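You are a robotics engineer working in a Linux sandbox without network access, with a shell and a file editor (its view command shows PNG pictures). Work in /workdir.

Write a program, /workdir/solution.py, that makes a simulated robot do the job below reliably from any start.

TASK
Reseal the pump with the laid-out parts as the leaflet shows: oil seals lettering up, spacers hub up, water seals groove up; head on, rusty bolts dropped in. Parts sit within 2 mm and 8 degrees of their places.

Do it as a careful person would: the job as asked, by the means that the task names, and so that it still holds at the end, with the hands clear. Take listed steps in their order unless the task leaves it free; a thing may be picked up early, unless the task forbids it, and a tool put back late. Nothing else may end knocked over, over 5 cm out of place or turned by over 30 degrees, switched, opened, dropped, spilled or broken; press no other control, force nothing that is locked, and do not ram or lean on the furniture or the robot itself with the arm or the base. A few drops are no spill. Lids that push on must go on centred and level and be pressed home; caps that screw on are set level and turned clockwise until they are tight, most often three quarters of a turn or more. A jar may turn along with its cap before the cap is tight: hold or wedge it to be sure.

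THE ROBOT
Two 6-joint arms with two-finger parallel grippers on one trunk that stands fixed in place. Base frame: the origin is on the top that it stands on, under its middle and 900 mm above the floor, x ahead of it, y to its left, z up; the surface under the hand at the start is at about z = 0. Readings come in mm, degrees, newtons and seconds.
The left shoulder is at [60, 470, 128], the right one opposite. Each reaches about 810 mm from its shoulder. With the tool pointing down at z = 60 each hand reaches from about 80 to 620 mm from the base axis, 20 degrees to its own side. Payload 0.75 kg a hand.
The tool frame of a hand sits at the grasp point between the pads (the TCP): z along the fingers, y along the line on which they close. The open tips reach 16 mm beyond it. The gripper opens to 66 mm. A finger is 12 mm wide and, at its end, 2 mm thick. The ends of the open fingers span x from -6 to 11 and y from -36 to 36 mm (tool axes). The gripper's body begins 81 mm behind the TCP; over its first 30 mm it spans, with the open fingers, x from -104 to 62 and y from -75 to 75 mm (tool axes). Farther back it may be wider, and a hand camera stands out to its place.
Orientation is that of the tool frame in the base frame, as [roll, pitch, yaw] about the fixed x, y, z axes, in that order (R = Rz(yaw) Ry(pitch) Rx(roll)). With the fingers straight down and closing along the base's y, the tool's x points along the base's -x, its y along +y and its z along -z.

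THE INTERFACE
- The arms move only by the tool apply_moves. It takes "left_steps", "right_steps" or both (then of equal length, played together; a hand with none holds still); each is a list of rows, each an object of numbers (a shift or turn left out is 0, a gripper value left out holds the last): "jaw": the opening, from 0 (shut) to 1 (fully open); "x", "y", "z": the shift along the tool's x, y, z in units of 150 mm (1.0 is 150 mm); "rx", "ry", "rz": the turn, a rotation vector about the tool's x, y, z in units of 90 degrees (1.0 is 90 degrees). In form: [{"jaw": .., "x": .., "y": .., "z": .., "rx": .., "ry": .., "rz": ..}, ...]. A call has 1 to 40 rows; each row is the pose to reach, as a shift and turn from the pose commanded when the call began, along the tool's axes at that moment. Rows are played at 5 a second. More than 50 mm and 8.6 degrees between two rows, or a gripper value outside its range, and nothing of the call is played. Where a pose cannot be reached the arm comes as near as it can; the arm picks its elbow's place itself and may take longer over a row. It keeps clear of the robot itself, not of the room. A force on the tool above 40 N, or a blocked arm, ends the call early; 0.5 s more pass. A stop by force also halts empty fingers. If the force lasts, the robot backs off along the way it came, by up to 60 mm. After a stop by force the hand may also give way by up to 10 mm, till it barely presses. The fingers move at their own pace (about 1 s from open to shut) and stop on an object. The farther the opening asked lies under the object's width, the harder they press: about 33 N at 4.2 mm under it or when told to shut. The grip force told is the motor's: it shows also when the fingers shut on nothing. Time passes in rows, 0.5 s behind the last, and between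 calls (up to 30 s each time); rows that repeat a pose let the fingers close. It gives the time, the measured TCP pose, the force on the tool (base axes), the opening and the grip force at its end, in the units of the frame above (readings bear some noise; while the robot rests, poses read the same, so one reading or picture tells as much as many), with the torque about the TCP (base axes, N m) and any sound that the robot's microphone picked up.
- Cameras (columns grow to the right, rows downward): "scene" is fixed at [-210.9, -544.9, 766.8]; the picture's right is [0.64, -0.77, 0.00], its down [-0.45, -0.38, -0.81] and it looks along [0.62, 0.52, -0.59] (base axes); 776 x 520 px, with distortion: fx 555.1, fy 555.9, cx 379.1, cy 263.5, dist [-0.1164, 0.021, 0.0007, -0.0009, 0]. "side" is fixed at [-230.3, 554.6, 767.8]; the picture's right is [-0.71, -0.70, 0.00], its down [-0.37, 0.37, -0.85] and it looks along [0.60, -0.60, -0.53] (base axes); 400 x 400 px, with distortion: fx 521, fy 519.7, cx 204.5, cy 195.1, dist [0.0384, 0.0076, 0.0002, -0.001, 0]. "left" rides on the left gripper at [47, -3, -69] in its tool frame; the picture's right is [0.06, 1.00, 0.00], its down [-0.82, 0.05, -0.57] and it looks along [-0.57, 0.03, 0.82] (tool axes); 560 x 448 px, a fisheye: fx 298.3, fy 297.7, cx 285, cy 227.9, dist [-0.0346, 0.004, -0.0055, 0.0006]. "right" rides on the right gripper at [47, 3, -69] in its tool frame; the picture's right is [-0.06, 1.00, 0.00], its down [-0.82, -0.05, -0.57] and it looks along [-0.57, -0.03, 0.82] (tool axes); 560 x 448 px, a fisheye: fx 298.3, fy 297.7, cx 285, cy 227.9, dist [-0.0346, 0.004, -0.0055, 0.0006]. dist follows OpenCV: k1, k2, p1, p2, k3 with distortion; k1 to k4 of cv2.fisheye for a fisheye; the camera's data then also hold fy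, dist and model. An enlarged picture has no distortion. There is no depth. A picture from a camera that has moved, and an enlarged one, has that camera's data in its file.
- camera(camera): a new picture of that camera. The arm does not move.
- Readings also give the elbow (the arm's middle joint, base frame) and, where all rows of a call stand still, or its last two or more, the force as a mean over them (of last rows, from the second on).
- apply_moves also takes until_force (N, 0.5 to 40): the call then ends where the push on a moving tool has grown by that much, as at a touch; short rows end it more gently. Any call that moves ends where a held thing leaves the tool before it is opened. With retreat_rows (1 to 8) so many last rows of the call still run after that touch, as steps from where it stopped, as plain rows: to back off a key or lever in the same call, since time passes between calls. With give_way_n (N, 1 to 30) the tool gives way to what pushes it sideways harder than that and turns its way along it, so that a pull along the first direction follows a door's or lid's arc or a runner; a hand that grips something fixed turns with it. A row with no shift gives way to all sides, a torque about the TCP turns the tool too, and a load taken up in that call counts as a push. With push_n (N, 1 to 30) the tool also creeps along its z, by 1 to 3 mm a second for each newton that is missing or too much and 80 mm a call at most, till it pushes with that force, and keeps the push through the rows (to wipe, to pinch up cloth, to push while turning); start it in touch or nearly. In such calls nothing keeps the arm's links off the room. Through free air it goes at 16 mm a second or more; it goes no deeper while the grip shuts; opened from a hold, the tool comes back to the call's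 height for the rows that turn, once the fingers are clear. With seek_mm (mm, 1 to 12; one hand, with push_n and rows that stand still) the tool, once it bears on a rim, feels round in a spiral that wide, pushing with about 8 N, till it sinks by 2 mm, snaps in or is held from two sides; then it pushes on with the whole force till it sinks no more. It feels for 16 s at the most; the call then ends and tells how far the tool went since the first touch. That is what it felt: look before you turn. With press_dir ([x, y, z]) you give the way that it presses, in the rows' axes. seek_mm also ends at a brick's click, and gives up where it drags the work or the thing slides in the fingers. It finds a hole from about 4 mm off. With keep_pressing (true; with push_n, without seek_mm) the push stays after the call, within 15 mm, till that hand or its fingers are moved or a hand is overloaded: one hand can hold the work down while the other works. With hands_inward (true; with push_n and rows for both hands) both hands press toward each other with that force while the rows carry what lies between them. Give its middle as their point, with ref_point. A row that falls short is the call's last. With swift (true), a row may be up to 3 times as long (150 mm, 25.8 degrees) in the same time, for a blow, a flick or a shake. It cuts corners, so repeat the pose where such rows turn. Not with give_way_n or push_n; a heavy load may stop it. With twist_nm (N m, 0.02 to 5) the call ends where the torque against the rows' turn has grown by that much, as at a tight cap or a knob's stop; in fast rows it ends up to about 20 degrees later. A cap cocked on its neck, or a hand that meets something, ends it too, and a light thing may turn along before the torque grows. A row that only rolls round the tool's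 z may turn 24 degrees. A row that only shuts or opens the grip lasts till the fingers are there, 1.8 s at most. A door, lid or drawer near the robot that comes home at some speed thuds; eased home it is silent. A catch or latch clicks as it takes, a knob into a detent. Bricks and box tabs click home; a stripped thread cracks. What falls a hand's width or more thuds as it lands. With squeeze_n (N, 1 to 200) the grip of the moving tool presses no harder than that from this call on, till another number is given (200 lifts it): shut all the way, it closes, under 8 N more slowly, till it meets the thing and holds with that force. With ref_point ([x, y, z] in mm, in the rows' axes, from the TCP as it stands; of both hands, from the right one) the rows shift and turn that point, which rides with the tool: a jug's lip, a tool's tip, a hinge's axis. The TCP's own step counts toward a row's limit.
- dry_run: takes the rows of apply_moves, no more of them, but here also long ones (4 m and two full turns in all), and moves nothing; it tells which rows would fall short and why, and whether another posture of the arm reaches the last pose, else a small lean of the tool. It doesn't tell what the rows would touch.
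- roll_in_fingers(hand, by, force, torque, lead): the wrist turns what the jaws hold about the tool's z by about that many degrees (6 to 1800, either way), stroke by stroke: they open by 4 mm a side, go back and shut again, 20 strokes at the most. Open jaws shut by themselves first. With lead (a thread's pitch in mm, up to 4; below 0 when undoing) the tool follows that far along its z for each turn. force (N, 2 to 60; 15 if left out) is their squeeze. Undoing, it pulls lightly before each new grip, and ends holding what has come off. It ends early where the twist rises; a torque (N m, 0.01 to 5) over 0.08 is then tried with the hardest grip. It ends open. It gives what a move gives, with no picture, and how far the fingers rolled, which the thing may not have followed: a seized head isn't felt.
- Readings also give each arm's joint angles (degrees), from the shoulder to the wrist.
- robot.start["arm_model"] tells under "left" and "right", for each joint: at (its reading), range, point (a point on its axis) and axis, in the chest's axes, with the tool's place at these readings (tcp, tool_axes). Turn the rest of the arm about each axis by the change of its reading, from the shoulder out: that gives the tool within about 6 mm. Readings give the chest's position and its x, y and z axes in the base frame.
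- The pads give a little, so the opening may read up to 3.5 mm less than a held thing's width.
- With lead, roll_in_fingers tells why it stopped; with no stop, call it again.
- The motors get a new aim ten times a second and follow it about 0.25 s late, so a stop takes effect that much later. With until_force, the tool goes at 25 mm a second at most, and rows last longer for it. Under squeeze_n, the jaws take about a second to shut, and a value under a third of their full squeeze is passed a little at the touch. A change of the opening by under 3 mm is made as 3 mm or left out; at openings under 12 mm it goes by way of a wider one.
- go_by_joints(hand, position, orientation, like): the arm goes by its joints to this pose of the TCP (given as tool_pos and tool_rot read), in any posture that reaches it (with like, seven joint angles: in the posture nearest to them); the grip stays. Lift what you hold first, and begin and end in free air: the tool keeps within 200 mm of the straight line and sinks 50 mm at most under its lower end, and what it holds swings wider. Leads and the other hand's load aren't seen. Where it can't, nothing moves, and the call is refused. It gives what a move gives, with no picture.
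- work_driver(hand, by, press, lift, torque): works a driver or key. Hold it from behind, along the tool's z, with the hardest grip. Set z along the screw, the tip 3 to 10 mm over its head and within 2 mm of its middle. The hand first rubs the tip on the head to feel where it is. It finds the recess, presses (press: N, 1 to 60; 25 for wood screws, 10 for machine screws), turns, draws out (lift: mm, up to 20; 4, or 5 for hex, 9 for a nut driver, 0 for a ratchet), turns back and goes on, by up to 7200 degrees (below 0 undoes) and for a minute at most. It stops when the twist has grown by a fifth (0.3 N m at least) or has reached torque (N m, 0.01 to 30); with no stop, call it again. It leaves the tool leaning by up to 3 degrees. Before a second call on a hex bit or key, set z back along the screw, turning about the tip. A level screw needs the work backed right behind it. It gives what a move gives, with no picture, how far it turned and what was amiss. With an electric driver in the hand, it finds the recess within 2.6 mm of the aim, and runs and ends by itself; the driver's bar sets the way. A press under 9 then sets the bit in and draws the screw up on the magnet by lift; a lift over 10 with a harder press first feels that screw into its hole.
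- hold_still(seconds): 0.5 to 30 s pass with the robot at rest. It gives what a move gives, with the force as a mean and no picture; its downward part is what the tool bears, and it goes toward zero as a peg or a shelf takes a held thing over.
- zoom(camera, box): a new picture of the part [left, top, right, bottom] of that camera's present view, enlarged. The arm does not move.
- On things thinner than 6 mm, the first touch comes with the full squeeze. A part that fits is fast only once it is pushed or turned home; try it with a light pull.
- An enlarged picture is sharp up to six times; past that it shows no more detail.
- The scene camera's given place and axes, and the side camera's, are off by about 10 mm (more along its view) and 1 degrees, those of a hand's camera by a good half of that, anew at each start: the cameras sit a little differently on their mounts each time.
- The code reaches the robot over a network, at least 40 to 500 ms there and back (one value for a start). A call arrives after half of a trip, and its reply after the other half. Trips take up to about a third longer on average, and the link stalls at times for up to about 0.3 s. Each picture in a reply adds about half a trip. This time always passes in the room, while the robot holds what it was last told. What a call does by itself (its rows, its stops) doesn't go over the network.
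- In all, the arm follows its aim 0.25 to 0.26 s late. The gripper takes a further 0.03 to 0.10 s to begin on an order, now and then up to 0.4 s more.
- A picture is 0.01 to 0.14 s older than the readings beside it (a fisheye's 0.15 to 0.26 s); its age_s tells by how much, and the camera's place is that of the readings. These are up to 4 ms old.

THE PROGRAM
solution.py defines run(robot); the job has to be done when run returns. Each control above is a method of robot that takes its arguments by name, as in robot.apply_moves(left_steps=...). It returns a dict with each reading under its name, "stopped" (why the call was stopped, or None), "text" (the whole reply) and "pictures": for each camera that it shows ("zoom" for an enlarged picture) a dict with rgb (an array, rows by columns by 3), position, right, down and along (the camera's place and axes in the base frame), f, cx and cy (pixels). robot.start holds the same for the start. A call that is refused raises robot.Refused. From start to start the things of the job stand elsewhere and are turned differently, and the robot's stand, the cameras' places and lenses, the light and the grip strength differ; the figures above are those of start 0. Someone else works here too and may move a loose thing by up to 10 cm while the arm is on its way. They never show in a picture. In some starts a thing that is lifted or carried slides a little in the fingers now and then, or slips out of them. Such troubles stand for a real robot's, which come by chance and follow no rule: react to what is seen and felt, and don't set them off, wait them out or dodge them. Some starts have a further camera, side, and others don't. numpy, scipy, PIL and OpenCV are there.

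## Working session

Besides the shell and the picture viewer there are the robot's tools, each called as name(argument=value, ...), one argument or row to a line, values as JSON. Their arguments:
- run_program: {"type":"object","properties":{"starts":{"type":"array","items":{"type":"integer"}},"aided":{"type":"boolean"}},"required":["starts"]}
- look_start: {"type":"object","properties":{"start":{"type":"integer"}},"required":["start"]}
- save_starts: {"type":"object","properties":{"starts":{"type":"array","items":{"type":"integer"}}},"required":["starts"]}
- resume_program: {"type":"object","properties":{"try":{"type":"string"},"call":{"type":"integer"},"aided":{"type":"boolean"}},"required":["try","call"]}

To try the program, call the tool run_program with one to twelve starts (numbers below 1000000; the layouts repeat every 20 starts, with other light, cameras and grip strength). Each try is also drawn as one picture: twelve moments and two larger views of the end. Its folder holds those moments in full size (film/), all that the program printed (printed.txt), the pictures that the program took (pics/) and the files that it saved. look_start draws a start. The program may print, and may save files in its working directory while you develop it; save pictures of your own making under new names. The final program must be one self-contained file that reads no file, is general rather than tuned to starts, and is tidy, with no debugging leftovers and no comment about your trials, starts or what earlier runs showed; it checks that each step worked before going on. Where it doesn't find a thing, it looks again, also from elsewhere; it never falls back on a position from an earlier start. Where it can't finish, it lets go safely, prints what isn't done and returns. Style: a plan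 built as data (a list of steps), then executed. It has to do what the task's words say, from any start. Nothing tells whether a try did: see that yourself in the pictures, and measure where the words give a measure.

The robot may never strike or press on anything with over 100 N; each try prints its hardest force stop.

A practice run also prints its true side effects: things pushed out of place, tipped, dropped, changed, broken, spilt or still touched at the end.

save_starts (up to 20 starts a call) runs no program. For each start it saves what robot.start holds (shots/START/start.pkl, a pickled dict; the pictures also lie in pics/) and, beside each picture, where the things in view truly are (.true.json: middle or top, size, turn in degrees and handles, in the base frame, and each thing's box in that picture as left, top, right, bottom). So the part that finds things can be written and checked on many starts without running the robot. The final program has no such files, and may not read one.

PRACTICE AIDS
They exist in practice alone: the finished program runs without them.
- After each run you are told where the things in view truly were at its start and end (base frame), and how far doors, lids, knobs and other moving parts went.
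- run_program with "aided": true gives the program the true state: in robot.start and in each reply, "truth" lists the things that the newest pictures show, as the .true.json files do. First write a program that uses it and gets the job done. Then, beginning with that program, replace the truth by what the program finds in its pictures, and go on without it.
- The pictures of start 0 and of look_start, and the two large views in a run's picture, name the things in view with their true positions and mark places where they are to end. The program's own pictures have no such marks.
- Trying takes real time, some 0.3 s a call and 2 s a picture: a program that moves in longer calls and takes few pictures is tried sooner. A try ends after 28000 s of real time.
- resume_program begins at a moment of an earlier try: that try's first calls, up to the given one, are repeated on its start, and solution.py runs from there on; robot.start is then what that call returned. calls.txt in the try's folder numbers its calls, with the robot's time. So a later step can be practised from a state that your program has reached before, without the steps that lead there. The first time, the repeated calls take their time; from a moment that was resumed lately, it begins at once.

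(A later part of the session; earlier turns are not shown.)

View /tmp/m.png

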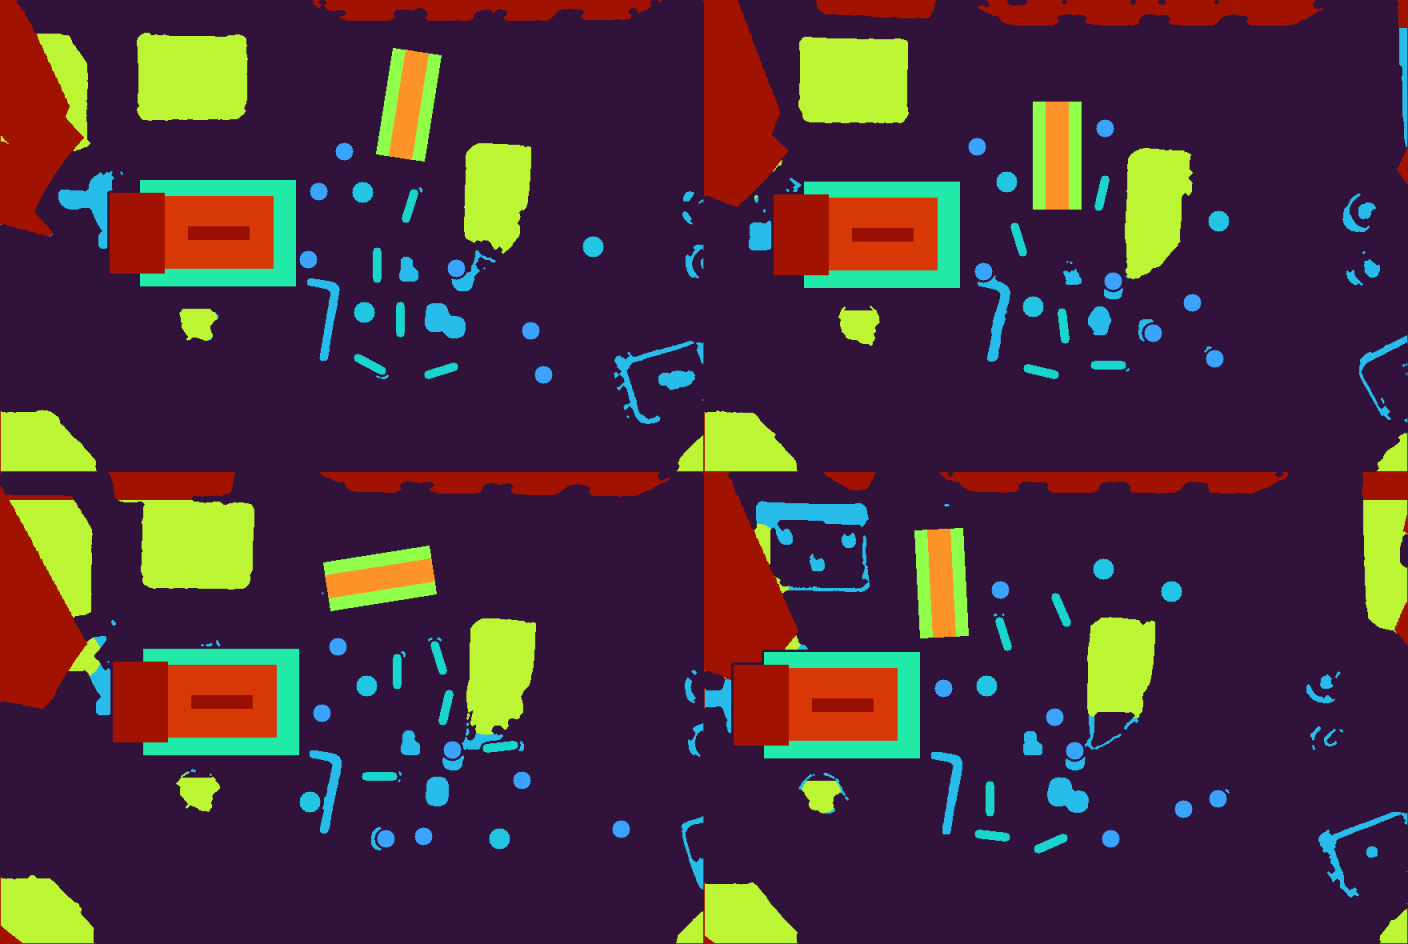

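```bash
cd /workdir && ls -la . dev dev/src && wc -l dev/src/* && cat dev/src/a_core.py
```

```text
.:
total 36
drwxr-xr-x  7 agent agent 4096 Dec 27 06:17 .
drwxr-xr-x 22 root  root  4096 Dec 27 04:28 ..
drwxr-xr-x  4 agent agent 4096 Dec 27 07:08 dev
-rw-r--r--  1 agent agent  678 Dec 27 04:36 mont.py
drwxr-xr-x  2 agent agent 4096 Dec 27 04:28 pics
drwxr-xr-x 41 agent agent 4096 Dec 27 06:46 runs
drwxr-xr-x 22 agent agent 4096 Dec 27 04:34 shots
-rw-r--r--  1 agent agent  669 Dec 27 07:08 solution.py
drwxr-xr-x  3 agent agent 4096 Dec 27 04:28 start0

dev:
total 112
drwxr-xr-x 4 agent agent 4096 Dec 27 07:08 .
drwxr-xr-x 7 agent agent 4096 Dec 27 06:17 ..
drwxr-xr-x 2 agent agent 4096 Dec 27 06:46 __pycache__
-rw-r--r-- 1 agent agent 3620 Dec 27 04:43 ba.py
-rw-r--r-- 1 agent agent 5141 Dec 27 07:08 devlib.py
-rw-r--r-- 1 agent agent 3529 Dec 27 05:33 exp1.py
-rw-r--r-- 1 agent agent 2732 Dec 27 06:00 exp2.py
-rw-r--r-- 1 agent agent 3116 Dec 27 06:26 exp3.py
-rw-r--r-- 1 agent agent 2632 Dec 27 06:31 exp3b.py
-rw-r--r-- 1 agent agent 3701 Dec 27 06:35 exp4.py
-rw-r--r-- 1 agent agent 2428 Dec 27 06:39 exp4b.py
-rw-r--r-- 1 agent agent  343 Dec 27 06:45 exp5.py
-rw-r--r-- 1 agent agent  669 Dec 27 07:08 exp6.py
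-rw-r--r-- 1 agent agent 1975 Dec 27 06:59 fitshape.py
-rw-r--r-- 1 agent agent  861 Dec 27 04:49 fr.py
-rw-r--r-- 1 agent agent 2696 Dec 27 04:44 gauge.py
-rw-r--r-- 1 agent agent 2119 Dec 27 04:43 geo.py
-rw-r--r-- 1 agent agent 2792 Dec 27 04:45 kfit.py
-rw-r--r-- 1 agent agent 1015 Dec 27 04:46 kin.py
-rw-r--r-- 1 agent agent 1885 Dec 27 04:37 lib0.py
-rw-r--r-- 1 agent agent  643 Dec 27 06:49 mapdev.py
-rw-r--r-- 1 agent agent 8549 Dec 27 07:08 old_edges.py
-rw-r--r-- 1 agent agent  695 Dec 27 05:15 pics.py
drwxr-xr-x 2 agent agent 4096 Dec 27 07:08 src
-rw-r--r-- 1 agent agent  823 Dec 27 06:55 t_map.py

dev/src:
total 84
drwxr-xr-x 2 agent agent  4096 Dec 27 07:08 .
drwxr-xr-x 4 agent agent  4096 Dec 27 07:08 ..
-rw-r--r-- 1 agent agent 27445 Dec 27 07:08 a_core.py
-rw-r--r-- 1 agent agent  9084 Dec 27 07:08 b_edges.py
-rw-r--r-- 1 agent agent  6643 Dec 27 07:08 c_parts.py
-rw-r--r-- 1 agent agent  5968 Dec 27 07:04 d_map.py
-rw-r--r-- 1 agent agent  3184 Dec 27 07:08 e_see.py
-rw-r--r-- 1 agent agent  5246 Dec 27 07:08 f_bench.py
-rw-r--r-- 1 agent agent  5890 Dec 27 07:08 g_stock.py
  634 dev/src/a_core.py
  183 dev/src/b_edges.py
  135 dev/src/c_parts.py
  113 dev/src/d_map.py
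   69 dev/src/e_see.py
  108 dev/src/f_bench.py
  126 dev/src/g_stock.py
 1368 total
import math
from functools import partial

import cv2
import numpy as np
from scipy import ndimage
from scipy.spatial.transform import Rotation

UP = np.array([0.0, 0.0, 1.0])
EX, EY = np.eye(3)[:2]
HANDS = ("left", "right")


class Failed(Exception):
    """A step could not be done."""


# ---------------------------------------------------------------- geometry

def vec(*values):
    return np.array(values, float)


def norm(v):
    return float(np.linalg.norm(v))


def unit(v):
    v = np.asarray(v, float)
    return v / (np.linalg.norm(v, axis=-1, keepdims=True) + 1e-12)


def turn(rotvec):
    """Rotation matrix of a rotation vector in degrees."""
    return cv2.Rodrigues(np.radians(np.asarray(rotvec, float)))[0]


def turn_of(rot):
    return np.degrees(Rotation.from_matrix(rot).as_rotvec())


def rot_y(deg):
    c, s = math.cos(math.radians(deg)), math.sin(math.radians(deg))
    return np.array([[c, 0, s], [0, 1, 0], [-s, 0, c]])


def rot_z(deg):
    c, s = math.cos(math.radians(deg)), math.sin(math.radians(deg))
    return np.array([[c, -s, 0], [s, c, 0], [0, 0, 1]])


def swing(a, b):
    """The least rotation that takes direction a to direction b."""
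    axis = np.cross(unit(a), unit(b))
    return turn(unit(axis) * math.degrees(math.atan2(norm(axis), unit(a) @ unit(b))))


def angle_between(a, b):
    return math.degrees(math.acos(np.clip(unit(a) @ unit(b), -1, 1)))


def heading(v):
    return math.degrees(math.atan2(v[1], v[0]))


def wrap(deg):
    return (deg + 180) % 360 - 180


def nearest_rotation(m):
    u, _, vt = np.linalg.svd(m)
    return u @ vt


def attitude(yaw, lean=0.0):
    """Fingers down, the camera looking toward yaw; a positive lean raises the camera."""
    return rot_z(yaw) @ rot_y(180 + lean)


class Pose:
    """A rigid transform."""

    def __init__(self, p, rot):
        self.p, self.rot = np.asarray(p, float), np.asarray(rot, float)

    def __matmul__(self, other):
        return Pose(self.p + self.rot @ other.p, self.rot @ other.rot)

    def __call__(self, points):
        return np.asarray(points, float) @ self.rot.T + self.p

    def inv(self):
        return Pose(-self.rot.T @ self.p, self.rot.T)

    def shifted(self, d):
        return Pose(self.p + d, self.rot)

    def toward(self, other, part):
        w = turn_of(self.rot.T @ other.rot)
        return Pose(self.p + part * (other.p - self.p), self.rot @ turn(part * w))


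def pose_at(point, in_tool, rot):
    """The tool pose of this rotation that brings a point of the tool to a place."""
    return Pose(point - rot @ in_tool, rot)


class Kinematics:
    """An arm with a spherical wrist, its lengths taken from the robot's arm model."""

    JOINTS = [0, 1, 3, 4, 5, 6]

    def __init__(self, model, chest):
        axes = unit(np.array(model["axis"])[self.JOINTS])
        points = np.array(model["point"])[self.JOINTS] + chest
        link = Pose(np.zeros(3), np.eye(3))
        zero_axes, zero_points = [], []
        for axis, point, at in zip(axes, points, np.array(model["at"])[self.JOINTS]):
            zero_axes.append(link.rot @ axis)
            zero_points.append(link(point))
            back = turn(-at * axis)
            link = link @ Pose(point - back @ point, back)
        self.sign = np.round(np.sum(zero_axes, axis=1))
        self.range = np.array(model["range"])[self.JOINTS]
        self.shoulder = zero_points[1]
        upper = zero_points[2] - self.shoulder
        self.upper = norm(upper)
        self.crank = math.degrees(math.atan2(upper[0], upper[2]))
        self.fore = norm(zero_points[4] - zero_points[2])
        self.hand = norm(link(np.array(model["tcp"]) + chest) - zero_points[4])

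    def frames(self, q):
        """The elbow, the wrist and the tool's pose."""
        t = q * self.sign
        base = rot_z(t[0])
        elbow = self.shoulder + self.upper * (base @ rot_y(t[1] + self.crank))[:, 2]
        fore = base @ rot_y(t[1] + t[2])
        wrist = elbow + self.fore * fore[:, 2]
        rot = fore @ rot_z(t[3]) @ rot_y(t[4]) @ rot_z(t[5])
        return elbow, wrist, Pose(wrist + self.hand * rot[:, 2], rot)

    def forward(self, q):
        return self.frames(q)[2]

    def inverse(self, pose, near=None):
        """Joint angles with the wrist bent down (or nearest to `near`); None out of reach."""
        w = pose.p - self.hand * pose.rot[:, 2] - self.shoulder
        bend = (w @ w - self.upper ** 2 - self.fore ** 2) / (2 * self.upper * self.fore)
        if abs(bend) > 1:
            if near is None:
                return None
            bend = np.sign(bend)
        bend = math.acos(bend)
        rise = math.atan2(math.hypot(w[0], w[1]), w[2]) - math.atan2(
            self.fore * math.sin(bend), self.upper + self.fore * math.cos(bend))
        t = [heading(w), math.degrees(rise) - self.crank, math.degrees(bend) + self.crank]
        m = (rot_z(t[0]) @ rot_y(t[1] + t[2])).T @ pose.rot
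        t += [heading(m[:, 2]), math.degrees(math.acos(np.clip(m[2, 2], -1, 1))),
              heading((-m[2, 0], m[2, 1]))]
        q = np.array(t) * self.sign
        if near is None:
            return q
        other = q * [1, 1, 1, 1, -1, 1] + [0, 0, 0, 180, 0, 180]
        options = [near + wrap(o - near) for o in (q, other)]
        return min(options, key=lambda o: np.abs(o - near).sum())

    def jacobian(self, q, in_tool):
        """Shift of a point of the tool (mm) and the tool's turn, per degree of each joint."""
        here = self.forward(q)
        columns = []
        for d in np.eye(6) * 0.01:
            there = self.forward(q + d)
            spin = there.rot @ here.rot.T
            columns.append(np.r_[there(in_tool) - here(in_tool),
                                 np.degrees([spin[2, 1], spin[0, 2], spin[1, 0]])] * 100)
        return np.array(columns).T


# ---------------------------------------------------------------- pictures

class Picture:
    """A hand camera's picture; its pose follows the arm's present calibration."""

    def __init__(self, data, arm):
        self.rgb = np.ascontiguousarray(data["rgb"])
        self.height, self.width = self.rgb.shape[:2]
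        self.focal = vec(data["f"], data.get("fy", data["f"]))
        self.centre = vec(data["cx"], data["cy"])
        self.dist = np.array(data["dist"], float) if data.get("model") == "fisheye" else None
        axes = np.array([data["right"], data["down"], data["along"]], float).T
        self.given = Pose(data["position"], nearest_rotation(axes))
        self.arm, self.jaw, self.tool_read = arm, arm.jaw, arm.read_pose()
        self.locate()

    def locate(self):
        self.q = self.arm.joints_of_camera(self.given, self.tool_read)
        self.tool = self.arm.true_pose(self.q)
        self.camera = self.tool @ self.arm.mount

    def stretch(self, angle):
        k, a = self.dist, angle * angle
        return 1 + a * (k[0] + a * (k[1] + a * (k[2] + a * k[3])))

    def pixels(self, local):
        """Pixels of points given in the camera's frame."""
        if self.dist is None:
            return self.centre + self.focal * local[..., :2] / np.maximum(local[..., 2:], 1e-6)
        r = np.hypot(local[..., 0], local[..., 1]) + 1e-12
        angle = np.minimum(np.arctan2(r, local[..., 2]), 1.25)
        return self.centre + self.focal * local[..., :2] * (angle * self.stretch(angle) / r)[..., None]

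    def project(self, points):
        return self.pixels((np.asarray(points, float) - self.camera.p) @ self.camera.rot)

    def rays(self, uv):
        """Directions of pixels in the camera's frame."""
        xy = (np.asarray(uv, float) - self.centre) / self.focal
        if self.dist is None:
            return unit(np.concatenate([xy, np.ones_like(xy[..., :1])], -1))
        r = np.linalg.norm(xy, axis=-1, keepdims=True) + 1e-12
        angle = r
        for _ in range(8):
            angle = r / self.stretch(np.minimum(angle, 1.25))
        return np.concatenate([xy / r * np.sin(angle), np.cos(angle)], -1)

    def on_level(self, uv, z):
        d = self.rays(uv) @ self.camera.rot.T
        return self.camera.p + d * ((z - self.camera.p[2]) / d[..., 2])[..., None]

    def shows(self, uv, margin=0):
        inside = ((uv[..., 0] >= margin) & (uv[..., 0] <= self.width - 1 - margin)
                  & (uv[..., 1] >= margin) & (uv[..., 1] <= self.height - 1 - margin))
        if self.dist is None:
            return inside
        return inside & (np.linalg.norm((uv - self.centre) / self.focal, axis=-1) < 0.93)

    def sample(self, image, uv):
        """Values of an image of this picture's size at a 2-D array of pixels."""
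        uv = uv.astype(np.float32)
        return cv2.remap(image, uv[..., 0], uv[..., 1], cv2.INTER_LINEAR,
                         borderMode=cv2.BORDER_REPLICATE)

    def gray(self):
        return cv2.cvtColor(self.rgb.astype(np.float32), cv2.COLOR_RGB2GRAY)


# ---------------------------------------------------------------- the arm

OPEN = 66.0
TIP = vec(2.8, 0, 16)  # the middle of the fingers' ends, in the tool's frame
WAIST, SHOULDER, ELBOW, FOREARM, WRIST, ROLL = range(6)
STIFFNESS = vec(0.75, 3.6, 3.8, 1.0, 1.5, 0.5)  # N m a degree


class Arm:
    """One arm: its calibration, its commanded pose and its moves, all in true coordinates."""

    def __init__(self, robot, hand):
        start = robot.start
        self.robot, self.hand, self.side = robot, hand, 1 if hand == "left" else -1
        self.kin = Kinematics(start["arm_model"][hand], np.array(start["chest position"]))
        self.reading = start
        self.q = np.array(start[hand + "_joint angles"])[Kinematics.JOINTS]
        self.note(start)
        self.command, self.load = self.read_pose(), 0.0
        self.offset = np.zeros(6)
        camera = start["pictures"][hand]
        axes = nearest_rotation(np.array([camera["right"], camera["down"], camera["along"]]).T)
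        self.given_mount = self.read_pose().inv() @ Pose(camera["position"], axes)
        self.given_bias = np.zeros(3)
        self.mount = self.given_mount
        self.lens = Picture(camera, self)

    def read_pose(self):
        rot = Rotation.from_euler("xyz", self.reading[self.hand + "_tool_rot"], degrees=True)
        return Pose(self.reading[self.hand + "_tool_pos"], rot.as_matrix())

    def note(self, reading):
        self.reading = reading
        self.jaw = reading[self.hand + "_gripper_width"]
        near = np.array(reading[self.hand + "_joint angles"])[Kinematics.JOINTS]
        self.q = self.kin.inverse(self.read_pose(), near)

    def joints_of_camera(self, given, tool_read):
        pose = given.shifted(-self.given_bias) @ self.given_mount.inv()
        return self.kin.inverse(pose, self.kin.inverse(tool_read, self.q))

    def true_pose(self, q=None):
        return self.kin.forward((self.q if q is None else q) + self.offset)

    def joints(self, pose, near=None):
        """Joint readings at which the tool truly has this pose."""
        q = self.kin.inverse(pose, None if near is None else near + self.offset)
        return None if q is None else q - self.offset

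    def margin(self, q):
        """Degrees that this posture keeps from the joints' limits and from singular postures."""
        if q is None:
            return -99.0
        limits = min((q - self.kin.range[:, 0]).min(), (self.kin.range[:, 1] - q).min())
        return min(limits, q[2] - self.kin.crank - 10, abs(q[4]) - 12)

    def strain(self, q):
        """How ill a posture suits fine work; infinite if it cannot be taken."""
        if self.margin(q) < 3 or q[ELBOW] < 42:
            return math.inf
        return (max(0, 62 - q[ELBOW]) + 0.4 * max(0, abs(q[FOREARM]) - 55) + max(0, 30 - q[WRIST])
                + 0.1 * max(0, abs(q[ROLL]) - 90) + 0.3 * max(0, q[WRIST] - 110))

    def look(self):
        data = self.robot.camera(camera=self.hand)["pictures"][self.hand]
        return self.seen(data)

    def zoom(self, points, margin=0.0):
        """An enlarged picture round these points."""
        points = np.atleast_2d(points)
        camera = self.true_pose() @ self.mount
        uv = self.lens.pixels(camera.inv()(points))
        pad = margin * self.lens.focal[0] / norm(points.mean(0) - camera.p)
        half = min(max((uv.max(0) - uv.min(0)).max() / 2 + pad, 42), 200)
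        size = vec(self.lens.width, self.lens.height)
        middle = np.clip((uv.max(0) + uv.min(0)) / 2, half, size - half)
        box = [int(round(v)) for v in np.r_[middle - half, middle + half]]
        return self.seen(self.robot.zoom(camera=self.hand, box=box)["pictures"]["zoom"])

    def seen(self, data):
        picture = Picture(data, self)
        self.q = picture.q
        return picture

    def play(self, poses, jaws, **options):
        """Send commanded poses as rows, in as few calls as the limits allow; gives why it stopped."""
        queue, last = [], self.command
        for pose, jaw in zip(poses, jaws):
            count = math.ceil(max(norm(pose.p - last.p) / 48, norm(turn_of(last.rot.T @ pose.rot)) / 8, 1))
            queue += [(last.toward(pose, (k + 1) / count), jaw) for k in range(count)]
            last = pose
        stopped = None
        while queue and not stopped:
            rows = []
            for pose, jaw in queue[:40]:
                step = self.command.inv() @ pose
                spin = turn_of(step.rot)
                if norm(spin) > 150:
                    break
                row = dict(zip(("x", "y", "z", "rx", "ry", "rz"),
                               map(float, np.r_[step.p / 150, spin / 90])))
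                if jaw is not None:
                    row["jaw"] = float(np.clip(jaw / OPEN, 0, 1))
                rows.append(row)
            self.note(self.robot.apply_moves(**{self.hand + "_steps": rows}, **options))
            self.command, queue = queue[len(rows) - 1][0], queue[len(rows):]
            stopped = self.reading["stopped"] or ("out of reach" in self.reading["text"] and "out of reach")
        if stopped:
            self.take_command()
        return stopped

    def droop(self, q):
        """How far each joint hangs behind its command by gravity, and trails it by friction."""
        elbow, wrist, tool = self.kin.frames(q)
        t = q * self.kin.sign
        fore = rot_z(t[0]) @ rot_y(t[1] + t[2])
        out = (elbow - self.kin.shoulder) @ rot_z(t[0])[:, 0] / self.kin.upper
        lever = np.cross(UP, tool.rot[:, 2])
        roll, pitch = lever @ fore[:, 2], lever @ (fore @ rot_z(t[3]))[:, 1]
        sag = vec(0, -0.56 - 0.84 * out, -0.48, 0.37 * roll, -0.18 * pitch, 0)
        friction = vec(0.14, 0.5 + 0.48 * abs(out), 0.38, 0.13, 0.16, 0.1)
        if self.load:
            extra = self.load * self.kin.jacobian(q, TIP)[2] * 57.3 / 1000 / STIFFNESS
            sag, friction = sag + extra, friction + 0.3 * np.abs(extra)
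        return sag, friction

    def take_command(self):
        """Give an absolute command for the present posture, so that the commanded pose is known."""
        pose = self.kin.forward(self.q + self.droop(self.q)[0])
        angles = Rotation.from_matrix(pose.rot).as_euler("xyz", degrees=True)
        try:
            self.note(self.robot.go_by_joints(hand=self.hand, position=pose.p.tolist(), orientation=angles.tolist(),
                                              like=self.reading[self.hand + "_joint angles"]))
        except self.robot.Refused:
            pass
        self.command = pose

    def steps(self, start, goal, pace, straight):
        """Joint angles from start to goal, along a line in space or in the joints."""
        a, b = self.kin.forward(start), self.kin.forward(goal)
        count = max(1, math.ceil(norm(b.p - a.p) / pace))
        while True:
            path = [start]
            for k in range(1, count + 1):
                q = start + (goal - start) * k / count
                path.append(self.kin.inverse(a.toward(b, k / count), q) if straight else q)
            poses = [self.kin.forward(q) for q in path]
            most = max(max(norm(v.p - u.p) / pace, norm(turn_of(u.rot.T @ v.rot)) / 5)
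                       for u, v in zip(poses, poses[1:]))
            if most <= 1.001:
                return path[1:]
            count = math.ceil(count * most)

    def follow(self, legs, jaw=None, rest=1, **options):
        """Go through legs of (joint angles, mm a row, straight), leading each joint by its friction."""
        path, commands = [self.q], []
        for goal, pace, straight in legs:
            path += self.steps(path[-1], goal, pace, straight)
        for before, q in zip(path, path[1:]):
            sag, friction = self.droop(q)
            commands.append(self.kin.forward(q + sag + friction * np.clip((q - before) / 0.03, -1, 1)))
        commands += commands[-1:] * rest
        return self.play(commands, [jaw] * len(commands), **options)

    def move(self, *poses, pace=25.0, **options):
        """Go in straight lines through true poses."""
        legs, q = [], self.q
        for pose in poses:
            q = self.joints(pose, q)
            legs.append((q, pace, True))
        return self.follow(legs, **options)

    def route(self, goal, height, pace=35.0):
        """Legs that rise, swing over at this height of the fingertips, and come down to a true pose."""
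        legs = []
        for pose, near in ((self.true_pose(), self.q), (goal, None)):
            rise = max(0.0, height - pose(TIP)[2])
            while rise > 5 and self.margin(self.joints(pose.shifted(rise * UP))) < 0:
                rise -= 5
            legs.append((self.joints(pose.shifted(rise * UP), near), pace, near is not None))
        return legs + [(self.joints(goal), pace * 0.6, True)]

    def travel(self, goal, height, **options):
        return self.follow(self.route(goal, height), **options)

    def grip(self, width, **options):
        rest = self.kin.forward(self.q + self.droop(self.q)[0])
        return self.play([rest] * 3, [None, width, width], **options)

    def lacking(self, point, target):
        """Turns of shoulder, forearm and wrist that bring a point of the tool to a target, and their mm."""
        joints, turns = [SHOULDER, FOREARM, WRIST], np.zeros(6)
        slopes = self.kin.jacobian(self.q + self.offset, point)[:3]
        for _ in range(2):
            turns[joints] += np.linalg.solve(slopes[:, joints], target - self.true_pose(self.q + turns)(point))
        return turns, turns * np.linalg.norm(slopes, axis=0), slopes

    def above(self, pose, height):
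        """Joint angles from which the shoulder alone lowers the tool by this height to a pose."""
        q = self.joints(pose, self.q)
        q[SHOULDER] += height / self.kin.jacobian(q, TIP)[2, SHOULDER]
        return q

    def align(self, point, target, within, tries=14):
        """Aim the wrist so that the shoulder alone will lower a point of the tool onto a target.

        The joints stick and slip, so each try backs off by a degree and lands anew.
        """
        for _ in range(tries):
            turns, miss, slopes = self.lacking(point, target)
            if math.hypot(miss[FOREARM], miss[WRIST]) < within:
                return True
            wanted = np.isin(np.arange(6), (FOREARM, WRIST)) & (np.abs(miss) > 0.6 * within)
            goal = self.q + wanted * turns
            back = goal + wanted * np.where(slopes[2] > -0.3, 0.8, -0.8)
            self.follow([(back, 25, False), (goal, 2, False)])
        return False

    def lower(self, point, z, pace=3.0, **options):
        """Bring a point of the tool to a level by the shoulder alone."""
        goal = self.q.copy()
        goal[SHOULDER] += (z - self.true_pose()(point)[2]) / self.kin.jacobian(self.q, point)[2, SHOULDER]
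        return self.follow([(goal, pace, False)], **options)


# ---------------------------------------------------------------- self-calibration

def skew(v):
    return np.cross(np.eye(3), v[..., None, :])


def find_features(picture):
    gray = (255 * (picture.gray() / 255) ** 0.6).astype(np.uint8)
    gray = cv2.resize(gray, None, fx=2, fy=2, interpolation=cv2.INTER_CUBIC)
    sift = cv2.SIFT_create(nfeatures=1500, contrastThreshold=0.012)
    keys, codes = sift.detectAndCompute(gray, cv2.resize(picture.arm.open_view, None, fx=2, fy=2))
    uv = (np.array([k.pt for k in keys]) + 0.25) / 2 - 0.5
    return picture.rays(uv), np.sqrt(codes / codes.sum(1, keepdims=True))


def feature_tracks(pictures):
    """Lists of (picture index, ray) that show one and the same spot of the room."""
    features = [find_features(p) for p in pictures]
    parent = {}

    def root(key):
        while parent.setdefault(key, key) != key:
            key = parent[key]
        return key

    for i, (rays_i, codes_i) in enumerate(features):
        for j, (rays_j, codes_j) in enumerate(features[:i]):
            likeness = codes_i @ codes_j.T
            best = likeness.argmax(1)
            top = np.sqrt(np.maximum(1 - np.partition(likeness, -2, axis=1)[:, -2:], 0))
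            a = np.flatnonzero(top[:, 1] < 0.78 * top[:, 0])
            b = best[a]
            one, two = pictures[i].camera, pictures[j].camera
            plane = unit(np.cross(two.p - one.p, rays_i[a] @ one.rot.T))
            fits = np.abs(np.sum(plane * (rays_j[b] @ two.rot.T), 1)) < 0.22
            a, b = a[fits], b[fits]
            if len(a) < 14:
                continue
            _, inlier = cv2.findEssentialMat(
                rays_i[a, :2] / rays_i[a, 2:], rays_j[b, :2] / rays_j[b, 2:], np.eye(3),
                cv2.RANSAC, 0.999, 0.003)
            if inlier is not None and inlier.sum() >= 14:
                for k in np.flatnonzero(inlier):
                    parent[root((i, a[k]))] = root((j, b[k]))
    groups = {}
    for key in list(parent):
        groups.setdefault(root(key), []).append(key)
    return [[(i, features[i][0][k]) for i, k in group] for group in groups.values()
            if len(group) >= 3 and len({i for i, _ in group}) == len(group)]


def crossing(origins, directions):
    """The point nearest to some rays, and how well they fix it."""
    across = np.eye(3) - directions[:, :, None] * directions[:, None, :]
    total = across.sum(0) + 1e-9 * np.eye(3)
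    return np.linalg.solve(total, np.einsum("nij,nj->i", across, origins)), np.linalg.eigvalsh(total)[0]


def open_view(pictures):
    """The part of a hand camera's pictures that its own dark fingers leave free."""
    bright = np.percentile([p.gray() for p in pictures], 85, axis=0)
    return cv2.erode(np.uint8(bright > 0.4 * np.percentile(bright, 80)), np.ones((11, 11)))


def fit_given_mount(arm, pictures):
    """How the camera's given place relates to the tool's reading."""
    rots = [p.tool_read.rot.T @ p.given.rot for p in pictures]
    rows = [np.c_[p.tool_read.rot, np.eye(3)] for p in pictures] + [0.2 * np.eye(6)[3:]]
    gaps = [p.given.p - p.tool_read.p for p in pictures] + [np.zeros(3)]
    x = np.linalg.lstsq(np.vstack(rows), np.concatenate(gaps), rcond=None)[0]
    arm.given_mount, arm.given_bias = Pose(x[:3], nearest_rotation(np.mean(rots, 0))), x[3:]
    arm.mount = arm.given_mount


def calibrate(arms, pictures):
    """Bundle adjustment of the joints' zero errors and the cameras' mounts; gives the spots."""
    for arm in arms:
        own = [p for p in pictures if p.arm is arm]
        arm.open_view = open_view(own)
        fit_given_mount(arm, own)
    for picture in pictures:
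        picture.locate()
    tracks, spots = [], []
    for track in feature_tracks(pictures):
        spot, strength = crossing(np.array([pictures[i].camera.p for i, _ in track]),
                                  np.array([pictures[i].camera.rot @ ray for i, ray in track]))
        if strength > 0.02:
            tracks.append(track)
            spots.append(spot)
    if len(tracks) < 60:
        raise Failed("too few features to calibrate the hand cameras")
    spots = np.array(spots)
    view = np.array([i for track in tracks for i, _ in track])
    spot = np.array([k for k, track in enumerate(tracks) for _ in track])
    ray = np.array([r for track in tracks for _, r in track])
    spread = np.r_[np.tile([2, 2, 2, 6, 2, 2, 6, 6, 8, 0.5, 0.5, 0.5], len(arms)),
                   np.tile([0.2, 0.2, 0.2, 0.03, 0.03, 0.03], len(pictures))]
    x = np.zeros(len(spread))
    first = 12 * len(arms)
    for scale in (30, 20, 10, 10, 5, 5, 3, 2, 1.5, 1, 1, 0.7, 0.7, 0.5, 0.5, 0.5, 0.5, 0.5):
        places, rots = [], []
        slopes = np.zeros((len(pictures), 6, len(x)))
        for i, picture in enumerate(pictures):
            k, arm, own = 12 * arms.index(picture.arm), picture.arm, slice(first + 6 * i, first + 6 * i + 6)
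            places.append(picture.camera.p + x[own][:3])
            rots.append(turn(x[own][3:]) @ picture.camera.rot)
            slopes[i, :, k:k + 6] = arm.kin.jacobian(picture.q + arm.offset, arm.mount.p)
            slopes[i, :3, k + 6:k + 9] = slopes[i, 3:, k + 9:k + 12] = picture.tool.rot
            slopes[i, :, own] = np.eye(6)
        to_spot = spots[spot] - np.array(places)[view]
        d, seen = unit(to_spot), np.einsum("nij,nj->ni", np.array(rots)[view], ray)
        error = 300 * (d - seen)
        miss = np.linalg.norm(error, axis=1)
        weight = 3 / np.sqrt(1 + (miss / scale) ** 2)[:, None, None]
        by_spot = (300 * weight * (np.eye(3) - d[:, :, None] * d[:, None, :])
                   / np.linalg.norm(to_spot, axis=1)[:, None, None])
        by_x = np.concatenate([-by_spot, np.radians(300) * weight * skew(seen)], 2) @ slopes[view]
        error = error[:, :, None] * weight
        own = np.tile(1e-5 * np.eye(3), (len(spots), 1, 1))
        mixed, pull = np.zeros((len(spots), 3, len(x))), np.zeros((len(spots), 3, 1))
        for total, term in ((own, by_spot), (mixed, by_x), (pull, error)):
            np.add.at(total, spot, by_spot.transpose(0, 2, 1) @ term)
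        inverse = np.linalg.inv(own)
        flat, shared = by_x.reshape(-1, len(x)), mixed.reshape(-1, len(x))
        step = np.linalg.solve(
            flat.T @ flat - shared.T @ (inverse @ mixed).reshape(-1, len(x)) + np.diag(spread ** -2),
            shared.T @ (inverse @ pull).ravel() - flat.T @ error.ravel() - x / spread ** 2)
        spots -= (inverse @ (pull + mixed @ step[:, None]))[:, :, 0]
        x += step
        for k, arm in enumerate(arms):
            part = x[12 * k:12 * k + 12]
            arm.offset = part[:6].copy()
            arm.mount = Pose(arm.given_mount.p + part[6:9], turn(part[9:]) @ arm.given_mount.rot)
        for picture in pictures:
            picture.locate()
    if np.median(miss) > 0.8:
        raise Failed("the hand cameras' pictures do not agree")
    good = np.bincount(spot, miss > 1, len(spots)) == 0
    return spots[good]


SURVEY = [  # x, y toward the hand's own side, z, yaw toward that side, lean, sideways lean
    (390, 240, 210, 0, 25, 0),
    (330, 130, 130, 50, 0, 0),
    (260, 120, 200, 20, 20, -15),
    (260, 20, 160, -60, 5, 0),
    (370, 60, 150, -110, -5, -10),
    (420, 20, 140, -45, -15, 0),
    (490, 120, 150, -20, -5, -10),
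    (470, 200, 200, -80, 10, -15),
    (400, 200, 240, -130, 15, 10),
    (400, 160, 260, -30, -5, 20),
]


def survey_poses(arm):
    for x, y, z, yaw, lean, sideways in SURVEY:
        yield Pose((x, arm.side * y, z),
                   attitude(arm.side * yaw, lean) @ turn((arm.side * sideways, 0, 0)))


def park(arm):
    arm.travel(Pose((270, arm.side * 420, 240), attitude(-arm.side * 15)), 200)
```

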